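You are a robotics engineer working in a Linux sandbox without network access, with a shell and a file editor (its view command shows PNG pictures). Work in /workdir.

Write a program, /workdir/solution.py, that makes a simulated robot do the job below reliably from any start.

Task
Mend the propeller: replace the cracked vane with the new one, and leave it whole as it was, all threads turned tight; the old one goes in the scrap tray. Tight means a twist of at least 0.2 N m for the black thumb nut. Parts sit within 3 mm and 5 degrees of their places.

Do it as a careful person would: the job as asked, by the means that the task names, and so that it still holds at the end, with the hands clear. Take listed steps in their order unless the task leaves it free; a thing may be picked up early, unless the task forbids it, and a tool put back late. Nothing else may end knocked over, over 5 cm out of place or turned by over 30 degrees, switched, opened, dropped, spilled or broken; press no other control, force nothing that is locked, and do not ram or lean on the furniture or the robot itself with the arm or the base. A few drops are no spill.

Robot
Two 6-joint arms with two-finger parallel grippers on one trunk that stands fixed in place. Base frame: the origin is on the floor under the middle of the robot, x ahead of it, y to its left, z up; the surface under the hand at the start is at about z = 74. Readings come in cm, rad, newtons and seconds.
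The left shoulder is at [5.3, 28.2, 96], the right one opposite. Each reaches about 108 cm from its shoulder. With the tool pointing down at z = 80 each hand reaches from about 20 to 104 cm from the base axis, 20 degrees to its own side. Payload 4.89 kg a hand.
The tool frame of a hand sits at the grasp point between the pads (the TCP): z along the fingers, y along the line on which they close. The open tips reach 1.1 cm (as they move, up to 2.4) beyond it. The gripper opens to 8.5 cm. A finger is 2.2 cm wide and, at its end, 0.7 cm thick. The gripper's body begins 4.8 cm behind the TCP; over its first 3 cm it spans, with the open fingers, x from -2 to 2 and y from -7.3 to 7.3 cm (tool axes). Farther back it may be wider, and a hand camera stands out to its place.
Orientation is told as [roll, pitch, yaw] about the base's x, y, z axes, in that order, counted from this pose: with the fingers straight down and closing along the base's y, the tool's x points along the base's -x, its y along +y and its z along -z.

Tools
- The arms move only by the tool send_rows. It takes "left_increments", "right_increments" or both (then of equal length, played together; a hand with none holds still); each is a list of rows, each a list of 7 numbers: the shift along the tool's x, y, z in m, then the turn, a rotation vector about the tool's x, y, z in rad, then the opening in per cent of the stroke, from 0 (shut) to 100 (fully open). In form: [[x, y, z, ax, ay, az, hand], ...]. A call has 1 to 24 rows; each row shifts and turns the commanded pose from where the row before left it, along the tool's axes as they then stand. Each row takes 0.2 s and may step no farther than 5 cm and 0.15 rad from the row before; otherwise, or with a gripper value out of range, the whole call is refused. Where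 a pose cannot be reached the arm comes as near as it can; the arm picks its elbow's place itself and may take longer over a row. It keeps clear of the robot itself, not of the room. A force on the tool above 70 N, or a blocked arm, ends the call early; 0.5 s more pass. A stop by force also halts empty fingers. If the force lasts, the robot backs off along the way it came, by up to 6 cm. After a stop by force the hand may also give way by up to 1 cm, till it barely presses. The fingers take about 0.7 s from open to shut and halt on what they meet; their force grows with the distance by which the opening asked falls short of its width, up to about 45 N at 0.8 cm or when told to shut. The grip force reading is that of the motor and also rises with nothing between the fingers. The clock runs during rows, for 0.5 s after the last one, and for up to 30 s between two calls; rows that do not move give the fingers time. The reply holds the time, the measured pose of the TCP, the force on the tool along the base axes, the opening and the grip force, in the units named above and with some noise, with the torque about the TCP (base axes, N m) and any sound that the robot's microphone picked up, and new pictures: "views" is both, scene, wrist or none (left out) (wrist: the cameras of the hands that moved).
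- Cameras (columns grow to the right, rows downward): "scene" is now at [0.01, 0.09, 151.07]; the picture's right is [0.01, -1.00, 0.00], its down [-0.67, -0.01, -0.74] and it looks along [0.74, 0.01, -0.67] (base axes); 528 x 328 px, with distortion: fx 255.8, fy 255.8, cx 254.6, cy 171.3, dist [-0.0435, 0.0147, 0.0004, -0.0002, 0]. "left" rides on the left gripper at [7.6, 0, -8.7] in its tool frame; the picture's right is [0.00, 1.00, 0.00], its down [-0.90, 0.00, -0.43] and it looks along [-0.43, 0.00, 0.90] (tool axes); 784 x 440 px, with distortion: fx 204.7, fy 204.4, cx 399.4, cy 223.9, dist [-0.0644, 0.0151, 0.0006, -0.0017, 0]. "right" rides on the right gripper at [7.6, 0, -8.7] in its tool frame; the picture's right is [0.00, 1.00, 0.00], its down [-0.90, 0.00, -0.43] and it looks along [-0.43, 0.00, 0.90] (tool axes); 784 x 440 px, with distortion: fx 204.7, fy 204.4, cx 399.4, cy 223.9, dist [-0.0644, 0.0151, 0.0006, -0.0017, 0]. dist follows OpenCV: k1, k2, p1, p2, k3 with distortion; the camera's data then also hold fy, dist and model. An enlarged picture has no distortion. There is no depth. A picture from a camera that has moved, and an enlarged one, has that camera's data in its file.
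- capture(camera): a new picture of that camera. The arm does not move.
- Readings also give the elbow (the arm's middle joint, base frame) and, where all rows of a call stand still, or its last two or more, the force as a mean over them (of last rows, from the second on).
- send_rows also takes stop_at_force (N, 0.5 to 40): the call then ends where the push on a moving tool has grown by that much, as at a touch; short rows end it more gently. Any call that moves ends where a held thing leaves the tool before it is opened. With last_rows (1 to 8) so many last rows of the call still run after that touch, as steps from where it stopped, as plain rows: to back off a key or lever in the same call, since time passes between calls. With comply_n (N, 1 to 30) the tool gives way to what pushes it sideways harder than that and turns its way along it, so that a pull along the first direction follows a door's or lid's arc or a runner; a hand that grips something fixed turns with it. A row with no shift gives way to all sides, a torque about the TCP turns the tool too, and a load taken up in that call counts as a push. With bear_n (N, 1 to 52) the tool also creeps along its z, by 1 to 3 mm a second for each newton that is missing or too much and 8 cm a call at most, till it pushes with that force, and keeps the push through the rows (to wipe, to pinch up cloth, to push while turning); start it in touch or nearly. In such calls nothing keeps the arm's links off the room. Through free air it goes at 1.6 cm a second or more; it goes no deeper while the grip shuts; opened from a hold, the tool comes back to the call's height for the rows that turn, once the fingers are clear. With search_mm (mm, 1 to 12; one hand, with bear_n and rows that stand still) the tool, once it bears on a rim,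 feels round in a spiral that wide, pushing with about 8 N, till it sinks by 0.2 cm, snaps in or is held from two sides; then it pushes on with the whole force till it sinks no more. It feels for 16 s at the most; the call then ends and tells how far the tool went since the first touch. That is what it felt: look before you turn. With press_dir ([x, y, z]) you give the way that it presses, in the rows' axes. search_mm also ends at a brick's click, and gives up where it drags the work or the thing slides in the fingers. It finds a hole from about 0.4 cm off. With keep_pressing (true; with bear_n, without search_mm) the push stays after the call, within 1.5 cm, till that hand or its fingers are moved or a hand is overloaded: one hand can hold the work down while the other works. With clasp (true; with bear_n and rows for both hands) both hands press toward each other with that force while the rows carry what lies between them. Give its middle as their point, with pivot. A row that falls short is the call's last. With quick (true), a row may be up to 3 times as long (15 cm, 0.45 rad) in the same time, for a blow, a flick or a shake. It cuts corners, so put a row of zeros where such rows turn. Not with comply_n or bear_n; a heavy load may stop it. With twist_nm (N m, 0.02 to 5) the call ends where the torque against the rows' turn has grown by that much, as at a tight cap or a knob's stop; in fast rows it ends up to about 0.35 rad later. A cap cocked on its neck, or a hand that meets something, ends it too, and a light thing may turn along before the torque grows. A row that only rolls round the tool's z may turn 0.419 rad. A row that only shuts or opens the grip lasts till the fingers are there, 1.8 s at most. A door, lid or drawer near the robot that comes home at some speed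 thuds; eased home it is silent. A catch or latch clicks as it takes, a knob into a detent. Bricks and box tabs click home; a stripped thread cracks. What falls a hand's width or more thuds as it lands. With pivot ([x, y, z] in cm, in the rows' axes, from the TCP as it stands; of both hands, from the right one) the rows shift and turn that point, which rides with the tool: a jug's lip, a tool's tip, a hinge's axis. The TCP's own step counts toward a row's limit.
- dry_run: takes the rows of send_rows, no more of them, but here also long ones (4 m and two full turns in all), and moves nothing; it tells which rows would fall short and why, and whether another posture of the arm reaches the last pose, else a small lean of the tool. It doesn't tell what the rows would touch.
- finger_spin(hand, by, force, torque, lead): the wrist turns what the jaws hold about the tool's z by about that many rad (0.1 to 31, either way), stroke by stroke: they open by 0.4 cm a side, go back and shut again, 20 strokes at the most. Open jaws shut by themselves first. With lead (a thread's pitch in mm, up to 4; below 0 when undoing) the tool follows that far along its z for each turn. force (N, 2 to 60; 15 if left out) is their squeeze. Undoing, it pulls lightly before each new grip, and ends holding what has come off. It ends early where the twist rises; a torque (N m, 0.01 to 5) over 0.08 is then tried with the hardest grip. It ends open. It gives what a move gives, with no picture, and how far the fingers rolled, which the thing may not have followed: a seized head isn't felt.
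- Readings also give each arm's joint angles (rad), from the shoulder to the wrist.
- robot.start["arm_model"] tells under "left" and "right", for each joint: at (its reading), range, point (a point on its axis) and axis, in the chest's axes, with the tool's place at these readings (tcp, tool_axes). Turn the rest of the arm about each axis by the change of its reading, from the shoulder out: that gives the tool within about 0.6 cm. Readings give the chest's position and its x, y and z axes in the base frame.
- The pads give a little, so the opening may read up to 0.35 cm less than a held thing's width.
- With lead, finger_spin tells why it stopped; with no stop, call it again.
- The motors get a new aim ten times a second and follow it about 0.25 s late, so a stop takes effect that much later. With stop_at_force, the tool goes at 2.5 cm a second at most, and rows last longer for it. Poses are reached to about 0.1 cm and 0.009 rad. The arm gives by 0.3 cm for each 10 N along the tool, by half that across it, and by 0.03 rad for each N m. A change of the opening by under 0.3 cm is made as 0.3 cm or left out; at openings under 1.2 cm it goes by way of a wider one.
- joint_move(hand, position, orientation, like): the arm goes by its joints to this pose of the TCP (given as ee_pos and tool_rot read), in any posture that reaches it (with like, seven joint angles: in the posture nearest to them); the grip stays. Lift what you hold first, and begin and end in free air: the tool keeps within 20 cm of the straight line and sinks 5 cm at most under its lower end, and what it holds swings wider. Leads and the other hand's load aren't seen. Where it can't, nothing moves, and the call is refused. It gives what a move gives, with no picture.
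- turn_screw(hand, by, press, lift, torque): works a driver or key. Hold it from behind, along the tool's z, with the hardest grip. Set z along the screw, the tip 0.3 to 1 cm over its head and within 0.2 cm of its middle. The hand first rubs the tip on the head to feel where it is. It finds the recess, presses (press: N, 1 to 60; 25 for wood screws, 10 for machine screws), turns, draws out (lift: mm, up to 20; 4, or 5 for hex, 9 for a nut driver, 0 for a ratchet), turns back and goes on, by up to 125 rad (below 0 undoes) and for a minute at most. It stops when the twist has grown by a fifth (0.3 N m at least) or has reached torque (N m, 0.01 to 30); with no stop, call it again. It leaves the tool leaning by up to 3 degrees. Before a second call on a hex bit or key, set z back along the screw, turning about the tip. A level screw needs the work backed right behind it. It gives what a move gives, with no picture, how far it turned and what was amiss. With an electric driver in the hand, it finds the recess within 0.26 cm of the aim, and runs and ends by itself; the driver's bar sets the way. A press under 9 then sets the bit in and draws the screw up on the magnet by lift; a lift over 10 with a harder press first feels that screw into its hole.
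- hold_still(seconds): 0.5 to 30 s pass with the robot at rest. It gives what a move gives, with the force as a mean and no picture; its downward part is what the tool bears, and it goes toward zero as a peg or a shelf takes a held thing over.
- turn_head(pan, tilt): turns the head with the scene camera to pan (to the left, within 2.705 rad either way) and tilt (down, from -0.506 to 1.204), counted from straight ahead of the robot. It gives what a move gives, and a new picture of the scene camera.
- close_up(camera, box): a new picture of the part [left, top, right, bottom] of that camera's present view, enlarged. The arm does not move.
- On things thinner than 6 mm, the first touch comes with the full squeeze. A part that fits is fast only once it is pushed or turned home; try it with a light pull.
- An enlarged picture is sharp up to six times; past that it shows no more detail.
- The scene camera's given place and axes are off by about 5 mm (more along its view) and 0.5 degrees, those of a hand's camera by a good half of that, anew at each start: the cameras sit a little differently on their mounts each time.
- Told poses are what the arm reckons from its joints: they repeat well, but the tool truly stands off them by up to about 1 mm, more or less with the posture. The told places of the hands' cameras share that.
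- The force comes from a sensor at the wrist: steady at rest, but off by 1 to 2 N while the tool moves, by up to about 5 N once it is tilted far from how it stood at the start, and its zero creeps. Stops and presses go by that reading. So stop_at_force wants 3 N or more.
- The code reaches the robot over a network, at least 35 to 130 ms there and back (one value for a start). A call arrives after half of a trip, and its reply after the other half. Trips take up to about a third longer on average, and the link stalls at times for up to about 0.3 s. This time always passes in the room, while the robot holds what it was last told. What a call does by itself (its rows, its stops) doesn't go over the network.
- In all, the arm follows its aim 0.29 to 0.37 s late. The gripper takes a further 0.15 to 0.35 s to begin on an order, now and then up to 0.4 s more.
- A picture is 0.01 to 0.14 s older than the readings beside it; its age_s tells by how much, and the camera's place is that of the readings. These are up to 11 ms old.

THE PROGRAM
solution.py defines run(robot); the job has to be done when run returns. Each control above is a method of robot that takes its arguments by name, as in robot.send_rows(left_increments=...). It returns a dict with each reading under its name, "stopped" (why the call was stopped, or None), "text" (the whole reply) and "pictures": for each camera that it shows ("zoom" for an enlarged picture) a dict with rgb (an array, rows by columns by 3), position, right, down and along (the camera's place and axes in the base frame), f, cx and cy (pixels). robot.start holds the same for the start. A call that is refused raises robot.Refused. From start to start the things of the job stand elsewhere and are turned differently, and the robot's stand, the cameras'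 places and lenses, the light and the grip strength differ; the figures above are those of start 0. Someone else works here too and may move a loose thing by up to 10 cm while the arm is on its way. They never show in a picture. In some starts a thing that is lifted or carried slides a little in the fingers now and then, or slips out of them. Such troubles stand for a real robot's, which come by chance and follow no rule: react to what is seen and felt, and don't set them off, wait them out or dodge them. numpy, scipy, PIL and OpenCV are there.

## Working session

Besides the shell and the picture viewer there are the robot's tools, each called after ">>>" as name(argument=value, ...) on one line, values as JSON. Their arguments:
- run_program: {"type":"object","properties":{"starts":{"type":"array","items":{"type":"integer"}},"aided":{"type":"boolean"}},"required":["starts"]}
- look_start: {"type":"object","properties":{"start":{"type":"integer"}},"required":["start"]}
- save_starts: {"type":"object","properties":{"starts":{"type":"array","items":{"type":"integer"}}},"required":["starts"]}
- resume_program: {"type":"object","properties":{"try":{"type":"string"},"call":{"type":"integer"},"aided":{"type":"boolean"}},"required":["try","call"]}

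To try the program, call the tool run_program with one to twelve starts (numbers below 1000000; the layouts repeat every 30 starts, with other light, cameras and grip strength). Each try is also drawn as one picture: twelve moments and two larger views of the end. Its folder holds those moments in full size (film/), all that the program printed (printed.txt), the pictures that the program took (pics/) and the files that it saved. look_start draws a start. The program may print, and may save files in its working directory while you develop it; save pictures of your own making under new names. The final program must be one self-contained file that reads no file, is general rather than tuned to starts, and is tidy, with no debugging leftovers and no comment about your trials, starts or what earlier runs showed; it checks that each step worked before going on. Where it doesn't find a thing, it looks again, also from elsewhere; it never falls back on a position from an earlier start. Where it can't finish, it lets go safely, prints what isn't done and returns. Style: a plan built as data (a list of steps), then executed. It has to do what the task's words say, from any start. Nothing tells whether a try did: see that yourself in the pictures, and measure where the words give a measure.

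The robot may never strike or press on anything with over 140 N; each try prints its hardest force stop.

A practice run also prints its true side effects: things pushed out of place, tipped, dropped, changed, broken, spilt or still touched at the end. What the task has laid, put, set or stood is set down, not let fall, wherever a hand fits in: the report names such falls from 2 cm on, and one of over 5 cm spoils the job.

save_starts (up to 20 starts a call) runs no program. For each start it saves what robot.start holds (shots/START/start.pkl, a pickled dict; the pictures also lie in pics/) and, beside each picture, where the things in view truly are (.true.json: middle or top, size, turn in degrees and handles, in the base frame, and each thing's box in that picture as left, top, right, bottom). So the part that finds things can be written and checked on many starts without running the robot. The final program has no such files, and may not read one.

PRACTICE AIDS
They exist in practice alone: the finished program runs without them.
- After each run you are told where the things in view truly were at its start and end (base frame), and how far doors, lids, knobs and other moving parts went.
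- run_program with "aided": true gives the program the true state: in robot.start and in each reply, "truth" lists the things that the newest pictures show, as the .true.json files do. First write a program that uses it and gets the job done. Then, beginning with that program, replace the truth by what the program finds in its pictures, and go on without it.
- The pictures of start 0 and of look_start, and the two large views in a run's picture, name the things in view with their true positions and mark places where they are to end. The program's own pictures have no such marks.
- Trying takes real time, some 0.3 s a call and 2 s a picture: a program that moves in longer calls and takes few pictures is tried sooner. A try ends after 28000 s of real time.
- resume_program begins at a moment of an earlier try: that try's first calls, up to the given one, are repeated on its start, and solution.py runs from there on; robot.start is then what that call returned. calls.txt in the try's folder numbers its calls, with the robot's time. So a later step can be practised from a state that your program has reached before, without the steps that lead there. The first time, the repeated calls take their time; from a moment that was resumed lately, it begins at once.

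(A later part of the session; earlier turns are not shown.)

>>> run_program(starts=[240,241,242,243,244,245,246,247,248,249,250,251])

```text
start 240: the program ran to its end; ended at 936 s after 465 calls; force stops 0; side effects: none; picture: runs/038_start240/film.png
truly, at the start (base frame, cm): propeller hub middle [85.8, -5.6, 76.3], turned -124.0 degrees; vane middle [80.8, -12.9, 75.5], turned -124.0 degrees; vane middle [89.6, -13.5, 75.5], turned -64.0 degrees; vane middle [94.5, -6.2, 75.5], turned -4.0 degrees; vane middle [90.7, 1.7, 75.5], turned 56.0 degrees; vane middle [81.9, 2.3, 75.5], turned 116.0 degrees; vane middle [81.3, -35.5, 75.4], turned 0.0 degrees; clamp plate middle [85.8, -5.6, 77.2], turned -124.0 degrees; black thumb nut middle [85.5, -9.4, 78.0], turned -124.0 degrees; black thumb nut middle [89.2, -3.9, 78.0], turned -124.0 degrees; black thumb nut middle [82.6, -3.4, 78.0], turned -124.0 degrees; cracked vane middle [77.0, -4.9, 75.5], turned 176.0 degrees; scrap tray top [84.4, 40.5, 74.4], turned -113.0 degrees; scrap tray middle [84.4, 40.5, 75.7], turned -113.0 degrees
truly, at the end (base frame, cm): propeller hub middle [83.7, -5.8, 76.3], turned -128.0 degrees; vane middle [78.3, -12.7, 75.5], turned -128.0 degrees; vane middle [87.0, -14.0, 75.5], turned -68.0 degrees; vane middle [92.4, -7.1, 75.5], turned -8.0 degrees; vane middle [89.1, 1.1, 75.5], turned 52.0 degrees; vane middle [80.2, 2.2, 75.5], turned 114.0 degrees; vane middle [75.0, -4.6, 75.5], turned 172.0 degrees; clamp plate middle [83.7, -5.8, 77.2], turned -128.0 degrees; black thumb nut middle [87.2, -4.4, 78.0], turned -31.0 degrees; black thumb nut middle [80.7, -3.5, 78.0], turned -18.0 degrees; black thumb nut middle [83.2, -9.6,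 78.0], turned -30.0 degrees; cracked vane middle [84.6, 41.0, 75.1], turned -23.0 degrees; scrap tray top [84.4, 40.5, 74.4], turned -113.0 degrees; scrap tray middle [84.4, 40.5, 75.7], turned -113.0 degrees
done: find the propeller, the new vane and the tray
done: find the cracked vane
done: check the helping hand's camera
done: check the working hand's camera
done: bring the nuts within reach
done: take off nut 1
done: take off nut 2
done: take off nut 3
done: release the propeller
done: take off the clamp plate
done: put the cracked vane in the scrap tray
done: fit the new vane
done: put the clamp plate back
done: put nut 1 on its stud
done: run nut 1 down
done: put nut 2 on its stud
done: run nut 2 down
done: put nut 3 on its stud
done: run nut 3 down
done: bring the propeller back to its place
nut 1 took 0.41 N m
done: tighten nut 1
nut 2 took 0.41 N m
done: tighten nut 2
nut 3 took 0.44 N m
done: tighten nut 3
nut 1 took 0.42 N m
done: check that nut 1 is still tight
nut 2 took 0.42 N m
done: check that nut 2 is still tight
nut 3 took 0.47 N m
done: check that nut 3 is still tight
done: release the propeller
done: look the propeller over
done: take the hands clear

start 241: the program ran to its end; ended at 915 s after 446 calls; force stops 0; side effects: none; picture: runs/038_start241/film.png
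truly, at the start (base frame, cm): propeller hub middle [83.2, -10.7, 76.3], turned -29.0 degrees; vane middle [90.9, -15.0, 75.5], turned -29.0 degrees; vane middle [90.8, -6.2, 75.5], turned 31.0 degrees; vane middle [83.1, -1.9, 75.5], turned 91.0 degrees; vane middle [75.5, -6.4, 75.5], turned 151.0 degrees; vane middle [75.6, -15.2, 75.5], turned -149.0 degrees; vane middle [86.3, -45.5, 75.4], turned 0.0 degrees; clamp plate middle [83.2, -10.8, 77.2], turned -29.0 degrees; black thumb nut middle [87.0, -10.7, 78.0], turned -29.0 degrees; black thumb nut middle [81.3, -7.5, 78.0], turned -29.0 degrees; black thumb nut middle [81.4, -14.1, 78.0], turned -29.0 degrees; cracked vane middle [83.3, -19.5, 75.5], turned -89.0 degrees; scrap tray top [80.1, 26.8, 74.4], turned -61.0 degrees; scrap tray middle [80.1, 26.8, 75.7], turned -61.0 degrees
truly, at the end (base frame, cm): propeller hub middle [82.4, -10.9, 76.3], turned -38.0 degrees; vane middle [89.2, -16.5, 75.5], turned -40.0 degrees; vane middle [90.7, -7.8, 75.5], turned 20.0 degrees; vane middle [83.8, -2.2, 75.5], turned 80.0 degrees; vane middle [75.4, -5.6, 75.5], turned 144.0 degrees; vane middle [74.1, -14.1, 75.5], turned -160.0 degrees; vane middle [81.0, -19.6, 75.5], turned -100.0 degrees; clamp plate middle [82.4, -10.9, 77.2], turned -37.0 degrees; black thumb nut middle [86.2, -11.5, 78.0], turned 68.0 degrees; black thumb nut middle [81.0, -7.4, 78.0], turned 78.0 degrees; black thumb nut middle [80.0, -13.9, 78.0], turned 74.0 degrees; cracked vane middle [80.1, 26.8, 75.1], turned -151.0 degrees; scrap tray top [80.1, 26.8, 74.4], turned -61.0 degrees; scrap tray middle [80.1, 26.8, 75.7], turned -61.0 degrees
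done: find the propeller, the new vane and the tray
done: find the cracked vane
done: check the helping hand's camera
done: check the working hand's camera
done: bring the nuts within reach
done: take off nut 1
done: take off nut 2
done: take off nut 3
done: release the propeller
done: take off the clamp plate
done: put the cracked vane in the scrap tray
done: fit the new vane
done: put the clamp plate back
done: put nut 1 on its stud
done: run nut 1 down
done: put nut 2 on its stud
done: run nut 2 down
done: put nut 3 on its stud
done: run nut 3 down
done: bring the propeller back to its place
nut 1 took 0.37 N m
done: tighten nut 1
nut 2 took 0.36 N m
done: tighten nut 2
nut 3 took 0.37 N m
done: tighten nut 3
nut 1 took 0.44 N m
done: check that nut 1 is still tight
nut 2 took 0.42 N m
done: check that nut 2 is still tight
nut 3 took 0.46 N m
done: check that nut 3 is still tight
done: release the propeller
done: look the propeller over
done: take the hands clear

start 242: the program ran to its end; ended at 951 s after 464 calls; force stops 0; side effects: none; picture: runs/038_start242/film.png
truly, at the start (base frame, cm): propeller hub middle [84.2, 13.2, 76.3], turned -114.0 degrees; vane middle [80.6, 5.2, 75.5], turned -114.0 degrees; vane middle [89.3, 6.1, 75.5], turned -54.0 degrees; vane middle [92.9, 14.1, 75.5], turned 6.0 degrees; vane middle [87.8, 21.2, 75.5], turned 66.0 degrees; vane middle [79.0, 20.3, 75.5], turned 126.0 degrees; vane middle [81.3, -35.5, 75.4], turned 0.0 degrees; clamp plate middle [84.1, 13.2, 77.2], turned -114.0 degrees; black thumb nut middle [84.5, 9.4, 78.0], turned -114.0 degrees; black thumb nut middle [87.2, 15.4, 78.0], turned -114.0 degrees; black thumb nut middle [80.7, 14.8, 78.0], turned -114.0 degrees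; cracked vane middle [75.4, 12.3, 75.5], turned -174.0 degrees; scrap tray top [83.6, 39.8, 74.4], turned -105.0 degrees; scrap tray middle [83.6, 39.8, 75.7], turned -105.0 degrees
truly, at the end (base frame, cm): propeller hub middle [83.9, 12.5, 76.3], turned -119.0 degrees; vane middle [79.8, 4.7, 75.5], turned -117.0 degrees; vane middle [88.5, 5.0, 75.5], turned -58.0 degrees; vane middle [92.7, 12.6, 75.5], turned 1.0 degrees; vane middle [88.1, 20.3, 75.5], turned 62.0 degrees; vane middle [79.3, 20.0, 75.5], turned 122.0 degrees; vane middle [75.1, 12.2, 75.5], turned -177.0 degrees; clamp plate middle [83.9, 12.5, 77.2], turned -120.0 degrees; black thumb nut middle [80.6, 14.4, 78.0], turned -6.0 degrees; black thumb nut middle [87.2, 14.5, 78.0], turned -12.0 degrees; black thumb nut middle [84.0, 8.7, 78.0], turned -14.0 degrees; cracked vane middle [83.5, 40.1, 75.1], turned -14.0 degrees; scrap tray top [83.6, 39.8, 74.4], turned -105.0 degrees; scrap tray middle [83.6, 39.8, 75.7], turned -105.0 degrees
done: find the propeller, the new vane and the tray
done: find the cracked vane
done: check the helping hand's camera
done: check the working hand's camera
done: bring the nuts within reach
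done: take off nut 1
done: take off nut 2
done: take off nut 3
done: release the propeller
done: take off the clamp plate
done: put the cracked vane in the scrap tray
done: fit the new vane
done: put the clamp plate back
done: put nut 1 on its stud
done: run nut 1 down
done: put nut 2 on its stud
done: run nut 2 down
done: put nut 3 on its stud
done: run nut 3 down
done: bring the propeller back to its place
nut 1 took 0.34 N m
done: tighten nut 1
nut 2 took 0.40 N m
done: tighten nut 2
nut 3 took 0.41 N m
done: tighten nut 3
nut 1 took 0.41 N m
done: check that nut 1 is still tight
nut 2 took 0.39 N m
done: check that nut 2 is still tight
nut 3 took 0.46 N m
done: check that nut 3 is still tight
done: release the propeller
done: look the propeller over
done: take the hands clear

start 243: the program ran to its end; ended at 1000 s after 512 calls; force stops 0; side effects: none; picture: runs/038_start243/film.png
truly, at the start (base frame, cm): propeller hub middle [81.6, -2.0, 76.3], turned -96.0 degrees; vane middle [80.8, -10.8, 75.5], turned -96.0 degrees; vane middle [88.8, -7.2, 75.5], turned -36.0 degrees; vane middle [89.7, 1.6, 75.5], turned 24.0 degrees; vane middle [82.5, 6.7, 75.5], turned 84.0 degrees; vane middle [74.5, 3.1, 75.5], turned 144.0 degrees; vane middle [81.3, -30.5, 75.4], turned 0.0 degrees; clamp plate middle [81.6, -2.0, 77.2], turned -96.0 degrees; black thumb nut middle [83.2, -5.5, 78.0], turned -96.0 degrees; black thumb nut middle [83.9, 1.0, 78.0], turned -96.0 degrees; black thumb nut middle [77.9, -1.7, 78.0], turned -96.0 degrees; cracked vane middle [73.6, -5.7, 75.5], turned -156.0 degrees; scrap tray top [85.0, 32.5, 74.4], turned -119.0 degrees; scrap tray middle [85.0, 32.5, 75.7], turned -119.0 degrees
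truly, at the end (base frame, cm): propeller hub middle [81.3, -2.6, 76.3], turned -101.0 degrees; vane middle [79.6, -11.2, 75.5], turned -101.0 degrees; vane middle [87.9, -8.4, 75.5], turned -41.0 degrees; vane middle [89.7, 0.3, 75.5], turned 19.0 degrees; vane middle [82.9, 6.1, 75.5], turned 80.0 degrees; vane middle [74.6, 3.1, 75.5], turned 141.0 degrees; vane middle [73.0, -5.4, 75.5], turned -161.0 degrees; clamp plate middle [81.3, -2.6, 77.2], turned -102.0 degrees; black thumb nut middle [83.8, 0.3, 78.0], turned 10.0 degrees; black thumb nut middle [82.6, -6.2, 78.0], turned 6.0 degrees; black thumb nut middle [77.6, -1.8, 78.0], turned 13.0 degrees; cracked vane middle [85.1, 32.8, 75.1], turned -28.0 degrees; scrap tray top [85.0, 32.5, 74.4], turned -119.0 degrees; scrap tray middle [85.0, 32.5, 75.7], turned -119.0 degrees
done: find the propeller, the new vane and the tray
done: find the cracked vane
done: check the helping hand's camera
done: check the working hand's camera
done: bring the nuts within reach
done: take off nut 1
done: take off nut 2
done: take off nut 3
done: release the propeller
done: take off the clamp plate
done: put the cracked vane in the scrap tray
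fit the new vane: the new vane slipped out of the fingers
done: fit the new vane
done: put the clamp plate back
done: put nut 1 on its stud
done: run nut 1 down
done: put nut 2 on its stud
done: run nut 2 down
done: put nut 3 on its stud
done: run nut 3 down
done: bring the propeller back to its place
nut 1 took 0.34 N m
done: tighten nut 1
nut 2 took 0.37 N m
done: tighten nut 2
nut 3 took 0.34 N m
done: tighten nut 3
nut 1 took 0.38 N m
done: check that nut 1 is still tight
nut 2 took 0.38 N m
done: check that nut 2 is still tight
nut 3 took 0.39 N m
done: check that nut 3 is still tight
done: release the propeller
done: look the propeller over
done: take the hands clear

start 244: the program ran to its end; ended at 900 s after 446 calls; force stops 0; side effects: none; picture: runs/038_start244/film.png
truly, at the start (base frame, cm): propeller hub middle [79.8, -3.5, 76.3], turned -42.0 degrees; vane middle [86.4, -9.4, 75.5], turned -42.0 degrees; vane middle [88.2, -0.8, 75.5], turned 18.0 degrees; vane middle [81.6, 5.1, 75.5], turned 78.0 degrees; vane middle [73.3, 2.4, 75.5], turned 138.0 degrees; vane middle [71.5, -6.2, 75.5], turned -162.0 degrees; vane middle [81.3, -35.5, 75.4], turned 0.0 degrees; clamp plate middle [79.8, -3.5, 77.2], turned -42.0 degrees; black thumb nut middle [83.5, -4.3, 78.0], turned -42.0 degrees; black thumb nut middle [78.6, 0.1, 78.0], turned -42.0 degrees; black thumb nut middle [77.3, -6.3, 78.0], turned -42.0 degrees; cracked vane middle [78.0, -12.1, 75.5], turned -102.0 degrees; scrap tray top [80.1, 26.3, 74.4], turned -55.0 degrees; scrap tray middle [80.1, 26.3, 75.7], turned -55.0 degrees
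truly, at the end (base frame, cm): propeller hub middle [79.6, -3.1, 76.3], turned -50.0 degrees; vane middle [85.2, -9.9, 75.5], turned -51.0 degrees; vane middle [88.3, -1.6, 75.5], turned 10.0 degrees; vane middle [82.8, 5.2, 75.5], turned 69.0 degrees; vane middle [73.8, 3.5, 75.5], turned 132.0 degrees; vane middle [70.9, -4.5, 75.5], turned -172.0 degrees; vane middle [76.5, -11.4, 75.5], turned -111.0 degrees; clamp plate middle [79.6, -3.1, 77.2], turned -49.0 degrees; black thumb nut middle [79.0, 0.6, 78.0], turned 64.0 degrees; black thumb nut middle [76.7, -5.5, 78.0], turned 49.0 degrees; black thumb nut middle [83.2, -4.4, 78.0], turned 59.0 degrees; cracked vane middle [80.2, 26.5, 75.1], turned -143.0 degrees; scrap tray top [80.1, 26.3, 74.4], turned -55.0 degrees; scrap tray middle [80.1, 26.3, 75.7], turned -55.0 degrees
done: find the propeller, the new vane and the tray
done: find the cracked vane
done: check the helping hand's camera
done: check the working hand's camera
done: bring the nuts within reach
done: take off nut 1
done: take off nut 2
done: take off nut 3
done: release the propeller
done: take off the clamp plate
done: put the cracked vane in the scrap tray
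done: fit the new vane
done: put the clamp plate back
done: put nut 1 on its stud
done: run nut 1 down
done: put nut 2 on its stud
done: run nut 2 down
done: put nut 3 on its stud
done: run nut 3 down
done: bring the propeller back to its place
nut 1 took 0.37 N m
done: tighten nut 1
nut 2 took 0.39 N m
done: tighten nut 2
nut 3 took 0.44 N m
done: tighten nut 3
nut 1 took 0.44 N m
done: check that nut 1 is still tight
nut 2 took 0.41 N m
done: check that nut 2 is still tight
nut 3 took 0.44 N m
done: check that nut 3 is still tight
done: release the propeller
done: look the propeller over
done: take the hands clear

start 245: the program ran to its end; ended at 922 s after 460 calls; force stops 0; side effects: none; picture: runs/038_start245/film.png
truly, at the start (base frame, cm): propeller hub middle [85.5, -12.2, 76.3], turned -119.0 degrees; vane middle [81.1, -19.9, 75.5], turned -119.0 degrees; vane middle [89.9, -19.8, 75.5], turned -60.0 degrees; vane middle [94.3, -12.1, 75.5], turned 1.0 degrees; vane middle [89.8, -4.6, 75.5], turned 61.0 degrees; vane middle [81.0, -4.6, 75.5], turned 121.0 degrees; vane middle [86.3, -45.5, 75.4], turned 0.0 degrees; clamp plate middle [85.4, -12.2, 77.2], turned -119.0 degrees; black thumb nut middle [85.5, -16.0, 78.0], turned -119.0 degrees; black thumb nut middle [88.7, -10.3, 78.0], turned -119.0 degrees; black thumb nut middle [82.2, -10.4, 78.0], turned -119.0 degrees; cracked vane middle [76.7, -12.3, 75.5], turned -179.0 degrees; scrap tray top [81.3, 20.4, 74.4], turned -83.0 degrees; scrap tray middle [81.3, 20.4, 75.7], turned -83.0 degrees
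truly, at the end (base frame, cm): propeller hub middle [85.1, -12.0, 76.3], turned -126.0 degrees; vane middle [79.9, -19.1, 75.5], turned -126.0 degrees; vane middle [88.7, -20.0, 75.5], turned -65.0 degrees; vane middle [93.9, -12.9, 75.5], turned -5.0 degrees; vane middle [90.4, -4.9, 75.5], turned 53.0 degrees; vane middle [81.4, -4.0, 75.5], turned 116.0 degrees; vane middle [76.4, -11.0, 75.5], turned 174.0 degrees; clamp plate middle [85.1, -11.9, 77.2], turned -126.0 degrees; black thumb nut middle [84.7, -15.8, 78.0], turned -30.0 degrees; black thumb nut middle [88.6, -10.4, 78.0], turned -23.0 degrees; black thumb nut middle [82.0, -9.7, 78.0], turned -15.0 degrees; cracked vane middle [81.2, 20.3, 75.1], turned -170.0 degrees; scrap tray top [81.3, 20.4, 74.4], turned -83.0 degrees
done: find the propeller, the new vane and the tray
done: find the cracked vane
done: check the helping hand's camera
done: check the working hand's camera
done: bring the nuts within reach
done: take off nut 1
done: take off nut 2
done: take off nut 3
done: release the propeller
done: take off the clamp plate
done: put the cracked vane in the scrap tray
done: fit the new vane
done: put the clamp plate back
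done: put nut 1 on its stud
done: run nut 1 down
done: put nut 2 on its stud
done: run nut 2 down
done: put nut 3 on its stud
done: run nut 3 down
done: bring the propeller back to its place
nut 1 took 0.41 N m
done: tighten nut 1
nut 2 took 0.41 N m
done: tighten nut 2
nut 3 took 0.42 N m
done: tighten nut 3
nut 1 took 0.43 N m
done: check that nut 1 is still tight
nut 2 took 0.43 N m
done: check that nut 2 is still tight
nut 3 took 0.44 N m
done: check that nut 3 is still tight
done: release the propeller
done: look the propeller over
done: take the hands clear

start 246: the program ran to its end; ended at 931 s after 456 calls; force stops 0; side effects: none; picture: runs/038_start246/film.png
truly, at the start (base frame, cm): propeller hub middle [78.0, -14.6, 76.3], turned -68.0 degrees; vane middle [81.3, -22.8, 75.5], turned -68.0 degrees; vane middle [86.7, -15.9, 75.5], turned -8.0 degrees; vane middle [83.5, -7.7, 75.5], turned 52.0 degrees; vane middle [74.8, -6.4, 75.5], turned 112.0 degrees; vane middle [69.3, -13.4, 75.5], turned 172.0 degrees; vane middle [81.3, -50.5, 75.4], turned 0.0 degrees; clamp plate middle [78.0, -14.6, 77.2], turned -68.0 degrees; black thumb nut middle [81.0, -17.0, 78.0], turned -68.0 degrees; black thumb nut middle [78.6, -10.9, 78.0], turned -68.0 degrees; black thumb nut middle [74.5, -16.0, 78.0], turned -68.0 degrees; cracked vane middle [72.6, -21.5, 75.5], turned -128.0 degrees; scrap tray top [88.2, 24.1, 74.4], turned -81.0 degrees; scrap tray middle [88.2, 24.1, 75.7], turned -81.0 degrees
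truly, at the end (base frame, cm): propeller hub middle [76.6, -14.8, 76.3], turned -80.0 degrees; vane middle [78.1, -23.5, 75.5], turned -81.0 degrees; vane middle [84.9, -17.8, 75.5], turned -20.0 degrees; vane middle [83.4, -9.1, 75.5], turned 39.0 degrees; vane middle [74.8, -6.2, 75.5], turned 103.0 degrees; vane middle [68.3, -11.8, 75.5], turned 160.0 degrees; vane middle [69.8, -20.4, 75.5], turned -141.0 degrees; clamp plate middle [76.6, -14.8, 77.2], turned -79.0 degrees; black thumb nut middle [72.9, -15.5, 78.0], turned 30.0 degrees; black thumb nut middle [79.1, -17.7, 78.0], turned 18.0 degrees; black thumb nut middle [77.9, -11.2, 78.0], turned 38.0 degrees; cracked vane middle [88.2, 23.9, 75.1], turned -166.0 degrees; scrap tray top [88.2, 24.1, 74.4], turned -81.0 degrees
done: find the propeller, the new vane and the tray
done: find the cracked vane
done: check the helping hand's camera
done: check the working hand's camera
done: bring the nuts within reach
done: take off nut 1
done: take off nut 2
done: take off nut 3
done: release the propeller
done: take off the clamp plate
done: put the cracked vane in the scrap tray
done: fit the new vane
done: put the clamp plate back
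done: put nut 1 on its stud
done: run nut 1 down
done: put nut 2 on its stud
done: run nut 2 down
done: put nut 3 on its stud
done: run nut 3 down
done: bring the propeller back to its place
nut 1 took 0.33 N m
done: tighten nut 1
nut 2 took 0.39 N m
done: tighten nut 2
nut 3 took 0.34 N m
done: tighten nut 3
nut 1 took 0.42 N m
done: check that nut 1 is still tight
nut 2 took 0.41 N m
done: check that nut 2 is still tight
nut 3 took 0.48 N m
done: check that nut 3 is still tight
done: release the propeller
done: look the propeller over
done: take the hands clear

start 247: the program ran to its end; ended at 908 s after 461 calls; force stops 0; side effects: none; picture: runs/038_start247/film.png
truly, at the start (base frame, cm): propeller hub middle [83.3, -5.4, 76.3], turned -115.0 degrees; vane middle [79.6, -13.4, 75.5], turned -115.0 degrees; vane middle [88.3, -12.6, 75.5], turned -55.0 degrees; vane middle [92.1, -4.7, 75.5], turned 5.0 degrees; vane middle [87.1, 2.6, 75.5], turned 65.0 degrees; vane middle [78.3, 1.8, 75.5], turned 125.0 degrees; vane middle [81.3, -40.5, 75.4], turned 0.0 degrees; clamp plate middle [83.3, -5.4, 77.2], turned -115.0 degrees; black thumb nut middle [83.6, -9.2, 78.0], turned -115.0 degrees; black thumb nut middle [86.5, -3.2, 78.0], turned -115.0 degrees; black thumb nut middle [79.9, -3.8, 78.0], turned -115.0 degrees; cracked vane middle [74.6, -6.1, 75.5], turned -175.0 degrees; scrap tray top [84.3, 34.1, 74.4], turned -56.0 degrees
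truly, at the end (base frame, cm): propeller hub middle [82.2, -5.7, 76.3], turned -123.0 degrees; vane middle [77.4, -13.1, 75.5], turned -123.0 degrees; vane middle [86.3, -13.4, 75.5], turned -61.0 degrees; vane middle [91.0, -6.0, 75.5], turned -1.0 degrees; vane middle [87.1, 1.7, 75.5], turned 57.0 degrees; vane middle [78.0, 2.1, 75.5], turned 120.0 degrees; vane middle [73.4, -5.2, 75.5], turned 177.0 degrees; clamp plate middle [82.2, -5.6, 77.2], turned -122.0 degrees; black thumb nut middle [82.1, -9.5, 78.0], turned -15.0 degrees; black thumb nut middle [85.6, -3.9, 78.0], turned -19.0 degrees; black thumb nut middle [79.0, -3.6, 78.0], turned -10.0 degrees; cracked vane middle [84.3, 34.2, 75.1], turned -144.0 degrees; scrap tray top [84.3, 34.1, 74.4], turned -56.0 degrees; scrap tray middle [84.3, 34.1, 75.7], turned -56.0 degrees
done: find the propeller, the new vane and the tray
done: find the cracked vane
done: check the helping hand's camera
done: check the working hand's camera
done: bring the nuts within reach
done: take off nut 1
done: take off nut 2
done: take off nut 3
done: release the propeller
done: take off the clamp plate
done: put the cracked vane in the scrap tray
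done: fit the new vane
done: put the clamp plate back
done: put nut 1 on its stud
done: run nut 1 down
done: put nut 2 on its stud
done: run nut 2 down
done: put nut 3 on its stud
done: run nut 3 down
done: bring the propeller back to its place
nut 1 took 0.39 N m
done: tighten nut 1
nut 2 took 0.39 N m
done: tighten nut 2
nut 3 took 0.39 N m
done: tighten nut 3
nut 1 took 0.44 N m
done: check that nut 1 is still tight
nut 2 took 0.37 N m
done: check that nut 2 is still tight
nut 3 took 0.48 N m
done: check that nut 3 is still tight
done: release the propeller
done: look the propeller over
done: take the hands clear

start 248: the program ran to its end; ended at 1016 s after 482 calls; force stops 0; side effects: none; picture: runs/038_start248/film.png
truly, at the start (base frame, cm): propeller hub middle [88.5, -28.1, 76.3], turned -34.0 degrees; vane middle [95.8, -32.9, 75.5], turned -33.0 degrees; vane middle [96.3, -24.2, 75.5], turned 26.0 degrees; vane middle [89.0, -19.3, 75.5], turned 87.0 degrees; vane middle [81.1, -23.2, 75.5], turned 146.0 degrees; vane middle [80.6, -32.0, 75.5], turned -154.0 degrees; vane middle [86.3, -50.5, 75.4], turned 0.0 degrees; clamp plate middle [88.5, -28.1, 77.2], turned -34.0 degrees; black thumb nut middle [92.3, -28.3, 78.0], turned -34.0 degrees; black thumb nut middle [86.8, -24.7, 78.0], turned -34.0 degrees; black thumb nut middle [86.4, -31.3, 78.0], turned -34.0 degrees; cracked vane middle [87.9, -36.9, 75.5], turned -94.0 degrees; scrap tray top [88.4, 18.4, 74.4], turned -113.0 degrees; scrap tray middle [88.4, 18.4, 75.7], turned -113.0 degrees
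truly, at the end (base frame, cm): propeller hub middle [88.1, -28.1, 76.3], turned -38.0 degrees; vane middle [95.0, -33.5, 75.5], turned -39.0 degrees; vane middle [96.3, -24.9, 75.5], turned 21.0 degrees; vane middle [89.4, -19.4, 75.5], turned 81.0 degrees; vane middle [81.0, -22.8, 75.5], turned 144.0 degrees; vane middle [79.9, -31.3, 75.5], turned -158.0 degrees; vane middle [86.8, -36.7, 75.5], turned -98.0 degrees; clamp plate middle [88.1, -28.0, 77.2], turned -38.0 degrees; black thumb nut middle [85.8, -31.1, 78.0], turned 63.0 degrees; black thumb nut middle [86.7, -24.5, 78.0], turned 72.0 degrees; black thumb nut middle [91.9, -28.6, 78.0], turned 56.0 degrees; cracked vane middle [91.4, 22.7, 75.1], turned 144.0 degrees; scrap tray top [91.6, 23.0, 74.4], turned -130.0 degrees
done: find the propeller, the new vane and the tray
done: find the cracked vane
done: check the helping hand's camera
done: check the working hand's camera
done: bring the nuts within reach
done: take off nut 1
done: take off nut 2
done: take off nut 3
done: release the propeller
done: take off the clamp plate
done: put the cracked vane in the scrap tray
done: fit the new vane
done: put the clamp plate back
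done: put nut 1 on its stud
done: run nut 1 down
done: put nut 2 on its stud
done: run nut 2 down
done: put nut 3 on its stud
done: run nut 3 down
done: bring the propeller back to its place
nut 1 took 0.40 N m
done: tighten nut 1
nut 2 took 0.36 N m
done: tighten nut 2
nut 3 took 0.38 N m
done: tighten nut 3
nut 1 took 0.44 N m
done: check that nut 1 is still tight
nut 2 took 0.42 N m
done: check that nut 2 is still tight
nut 3 took 0.44 N m
done: check that nut 3 is still tight
done: release the propeller
done: look the propeller over
done: take the hands clear

start 249: the program ran to its end; ended at 910 s after 453 calls; force stops 0; side effects: none; picture: runs/038_start249/film.png
truly, at the start (base frame, cm): propeller hub middle [77.3, 0.0, 76.3], turned -84.0 degrees; vane middle [78.2, -8.7, 75.5], turned -84.0 degrees; vane middle [85.3, -3.5, 75.5], turned -24.0 degrees; vane middle [84.4, 5.2, 75.5], turned 36.0 degrees; vane middle [76.3, 8.8, 75.5], turned 96.0 degrees; vane middle [69.2, 3.6, 75.5], turned 156.0 degrees; vane middle [81.3, -35.5, 75.4], turned 0.0 degrees; clamp plate middle [77.3, 0.0, 77.2], turned -84.0 degrees; black thumb nut middle [79.5, -3.0, 78.0], turned -84.0 degrees; black thumb nut middle [78.8, 3.5, 78.0], turned -84.0 degrees; black thumb nut middle [73.5, -0.4, 78.0], turned -84.0 degrees; cracked vane middle [70.2, -5.2, 75.5], turned -144.0 degrees; scrap tray top [80.3, 31.4, 74.4], turned -101.0 degrees; scrap tray middle [80.3, 31.4, 75.7], turned -101.0 degrees
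truly, at the end (base frame, cm): propeller hub middle [76.3, 0.0, 76.3], turned -90.0 degrees; vane middle [76.3, -8.8, 75.5], turned -90.0 degrees; vane middle [83.9, -4.4, 75.5], turned -30.0 degrees; vane middle [83.9, 4.3, 75.5], turned 30.0 degrees; vane middle [76.4, 8.8, 75.5], turned 90.0 degrees; vane middle [68.6, 4.3, 75.5], turned 152.0 degrees; vane middle [68.6, -4.4, 75.5], turned -150.0 degrees; clamp plate middle [76.2, 0.0, 77.2], turned -90.0 degrees; black thumb nut middle [78.2, -3.3, 78.0], turned 19.0 degrees; black thumb nut middle [72.5, 0.0, 78.0], turned 21.0 degrees; black thumb nut middle [78.2, 3.3, 78.0], turned 15.0 degrees; cracked vane middle [80.1, 31.7, 75.1], turned -8.0 degrees; scrap tray top [80.3, 31.4, 74.4], turned -101.0 degrees; scrap tray middle [80.3, 31.4, 75.7], turned -101.0 degrees
done: find the propeller, the new vane and the tray
done: find the cracked vane
done: check the helping hand's camera
done: check the working hand's camera
done: bring the nuts within reach
done: take off nut 1
done: take off nut 2
done: take off nut 3
done: release the propeller
done: take off the clamp plate
done: put the cracked vane in the scrap tray
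done: fit the new vane
done: put the clamp plate back
done: put nut 1 on its stud
done: run nut 1 down
done: put nut 2 on its stud
done: run nut 2 down
done: put nut 3 on its stud
done: run nut 3 down
done: bring the propeller back to its place
nut 1 took 0.40 N m
done: tighten nut 1
nut 2 took 0.37 N m
done: tighten nut 2
nut 3 took 0.43 N m
done: tighten nut 3
nut 1 took 0.42 N m
done: check that nut 1 is still tight
nut 2 took 0.39 N m
done: check that nut 2 is still tight
nut 3 took 0.44 N m
done: check that nut 3 is still tight
done: release the propeller
done: look the propeller over
done: take the hands clear

start 250: the program ran to its end; ended at 1014 s after 506 calls; force stops 0; side effects: none; picture: runs/038_start250/film.png
truly, at the start (base frame, cm): propeller hub middle [84.9, -5.8, 76.3], turned -97.0 degrees; vane middle [83.7, -14.6, 75.5], turned -97.0 degrees; vane middle [91.9, -11.2, 75.5], turned -37.0 degrees; vane middle [93.0, -2.5, 75.5], turned 23.0 degrees; vane middle [86.0, 2.9, 75.5], turned 83.0 degrees; vane middle [77.9, -0.5, 75.5], turned 143.0 degrees; vane middle [86.3, -30.5, 75.4], turned 0.0 degrees; clamp plate middle [84.9, -5.8, 77.2], turned -97.0 degrees; black thumb nut middle [86.3, -9.4, 78.0], turned -97.0 degrees; black thumb nut middle [87.2, -2.8, 78.0], turned -97.0 degrees; black thumb nut middle [81.1, -5.4, 78.0], turned -97.0 degrees; cracked vane middle [76.7, -9.2, 75.5], turned -157.0 degrees; scrap tray top [83.0, 25.4, 74.4], turned -63.0 degrees; scrap tray middle [83.0, 25.4, 75.7], turned -63.0 degrees
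truly, at the end (base frame, cm): propeller hub middle [83.3, -5.8, 76.3], turned -105.0 degrees; vane middle [81.0, -14.3, 75.5], turned -105.0 degrees; vane middle [89.5, -12.0, 75.5], turned -45.0 degrees; vane middle [91.8, -3.5, 75.5], turned 15.0 degrees; vane middle [85.7, 2.7, 75.5], turned 74.0 degrees; vane middle [77.0, 0.3, 75.5], turned 137.0 degrees; vane middle [74.8, -8.0, 75.5], turned -165.0 degrees; clamp plate middle [83.2, -5.7, 77.2], turned -105.0 degrees; black thumb nut middle [84.3, -9.4, 78.0], turned 3.0 degrees; black thumb nut middle [79.7, -4.8, 78.0], turned 4.0 degrees; black thumb nut middle [86.0, -3.1, 78.0], turned -2.0 degrees; cracked vane middle [83.1, 25.3, 75.1], turned -152.0 degrees; scrap tray top [83.0, 25.4, 74.4], turned -63.0 degrees; scrap tray middle [83.0, 25.4, 75.7], turned -63.0 degrees
done: find the propeller, the new vane and the tray
done: find the cracked vane
done: check the helping hand's camera
done: check the working hand's camera
done: bring the nuts within reach
done: take off nut 1
done: take off nut 2
done: take off nut 3
done: release the propeller
done: take off the clamp plate
done: put the cracked vane in the scrap tray
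done: fit the new vane
done: put the clamp plate back
put nut 1 on its stud: the right arm did not get to [101. -29.  82.]
done: put nut 1 on its stud
done: run nut 1 down
done: put nut 2 on its stud
done: run nut 2 down
done: put nut 3 on its stud
done: run nut 3 down
done: bring the propeller back to its place
nut 1 took 0.38 N m
done: tighten nut 1
nut 2 took 0.42 N m
done: tighten nut 2
nut 3 took 0.43 N m
done: tighten nut 3
nut 1 took 0.43 N m
done: check that nut 1 is still tight
nut 2 took 0.44 N m
done: check that nut 2 is still tight
nut 3 took 0.40 N m
done: check that nut 3 is still tight
done: release the propeller
done: look the propeller over
done: take the hands clear

start 251: the program ran to its end; ended at 930 s after 457 calls; force stops 0; side effects: none; picture: runs/038_start251/film.png
truly, at the start (base frame, cm): propeller hub middle [78.5, 5.7, 76.3], turned -47.0 degrees; vane middle [84.5, -0.8, 75.5], turned -47.0 degrees; vane middle [87.1, 7.6, 75.5], turned 12.0 degrees; vane middle [81.2, 14.1, 75.5], turned 73.0 degrees; vane middle [72.6, 12.2, 75.5], turned 132.0 degrees; vane middle [69.9, 3.8, 75.5], turned -167.0 degrees; vane middle [81.3, -40.5, 75.4], turned 0.0 degrees; clamp plate middle [78.5, 5.7, 77.2], turned -47.0 degrees; black thumb nut middle [82.2, 4.6, 78.0], turned -47.0 degrees; black thumb nut middle [77.7, 9.4, 78.0], turned -47.0 degrees; black thumb nut middle [75.7, 3.1, 78.0], turned -47.0 degrees; cracked vane middle [75.9, -2.7, 75.5], turned -107.0 degrees; scrap tray top [83.8, 33.9, 74.4], turned -92.0 degrees; scrap tray middle [83.8, 33.9, 75.7], turned -92.0 degrees
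truly, at the end (base frame, cm): propeller hub middle [78.7, 6.1, 76.3], turned -47.0 degrees; vane middle [84.7, -0.3, 75.5], turned -47.0 degrees; vane middle [87.3, 8.1, 75.5], turned 13.0 degrees; vane middle [81.3, 14.6, 75.5], turned 73.0 degrees; vane middle [72.7, 12.6, 75.5], turned 133.0 degrees; vane middle [70.1, 4.0, 75.5], turned -165.0 degrees; vane middle [76.1, -2.3, 75.5], turned -107.0 degrees; clamp plate middle [78.6, 6.2, 77.2], turned -46.0 degrees; black thumb nut middle [82.3, 5.0, 78.0], turned 55.0 degrees; black thumb nut middle [77.8, 9.8, 78.0], turned 56.0 degrees; black thumb nut middle [75.9, 3.5, 78.0], turned 53.0 degrees; cracked vane middle [83.7, 33.7, 75.1], turned -1.0 degrees; scrap tray top [83.8, 33.9, 74.4], turned -92.0 degrees; scrap tray middle [83.8, 33.9, 75.7], turned -92.0 degrees
done: find the propeller, the new vane and the tray
done: find the cracked vane
done: check the helping hand's camera
done: check the working hand's camera
done: bring the nuts within reach
done: take off nut 1
done: take off nut 2
done: take off nut 3
done: release the propeller
done: take off the clamp plate
done: put the cracked vane in the scrap tray
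done: fit the new vane
done: put the clamp plate back
done: put nut 1 on its stud
done: run nut 1 down
done: put nut 2 on its stud
done: run nut 2 down
done: put nut 3 on its stud
done: run nut 3 down
done: bring the propeller back to its place
nut 1 took 0.40 N m
done: tighten nut 1
nut 2 took 0.34 N m
done: tighten nut 2
nut 3 took 0.36 N m
done: tighten nut 3
nut 1 took 0.41 N m
done: check that nut 1 is still tight
nut 2 took 0.43 N m
done: check that nut 2 is still tight
nut 3 took 0.43 N m
done: check that nut 3 is still tight
done: release the propeller
done: look the propeller over
done: take the hands clear
```

View /workdir/runs/038_start248/film.png

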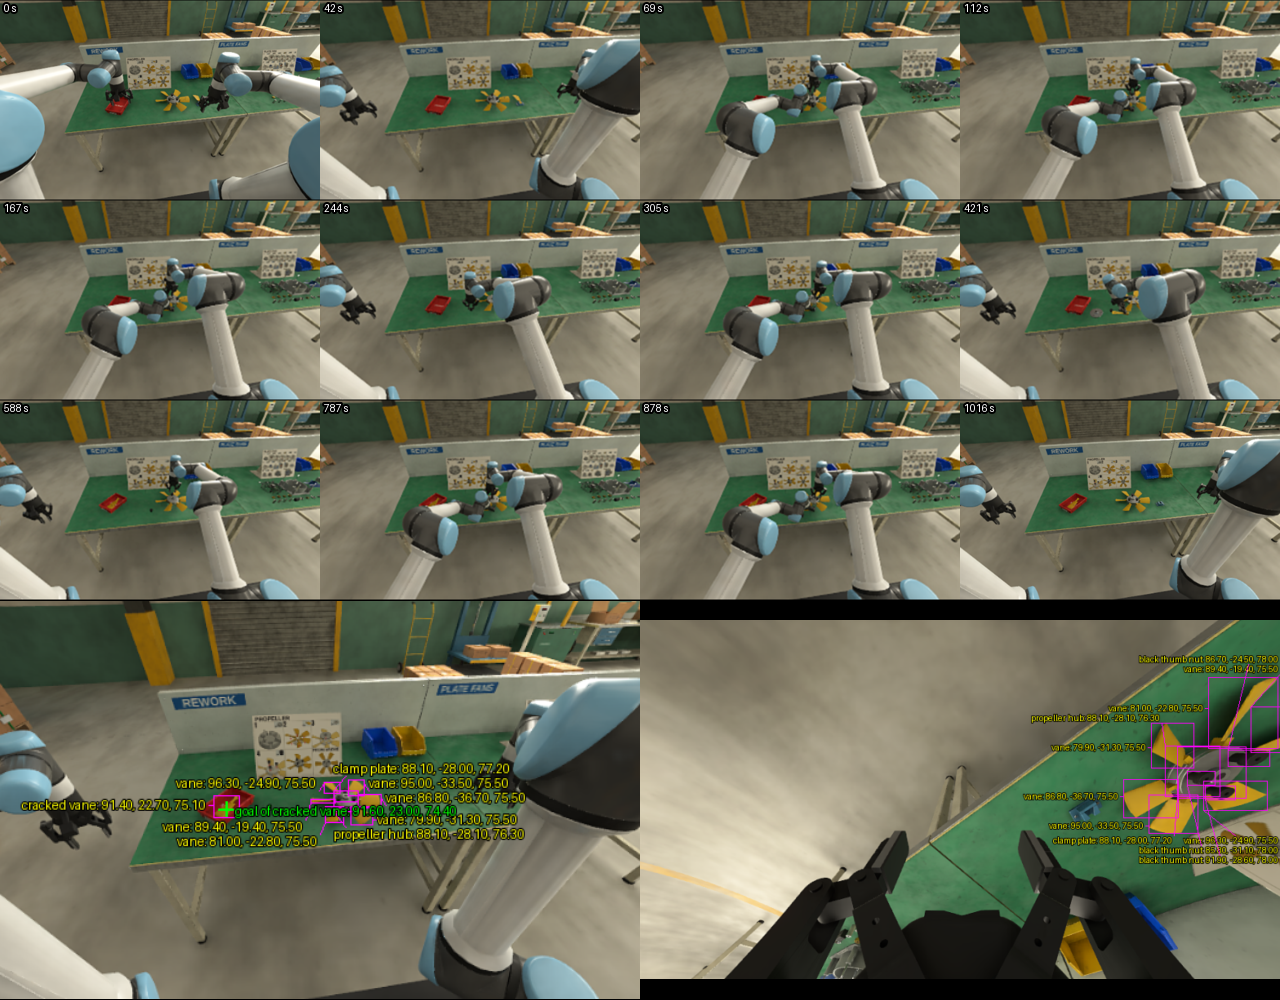

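```bash
cd /workdir && md5sum solution.py && wc -l solution.py && ls runs | tail -15
```

```text
e9fe2af6cda856a6935e269c83aea680  solution.py
2282 solution.py
037_start16
037_start21
037_start4
038_start240
038_start241
038_start242
038_start243
038_start244
038_start245
038_start246
038_start247
038_start248
038_start249
038_start250
038_start251
```

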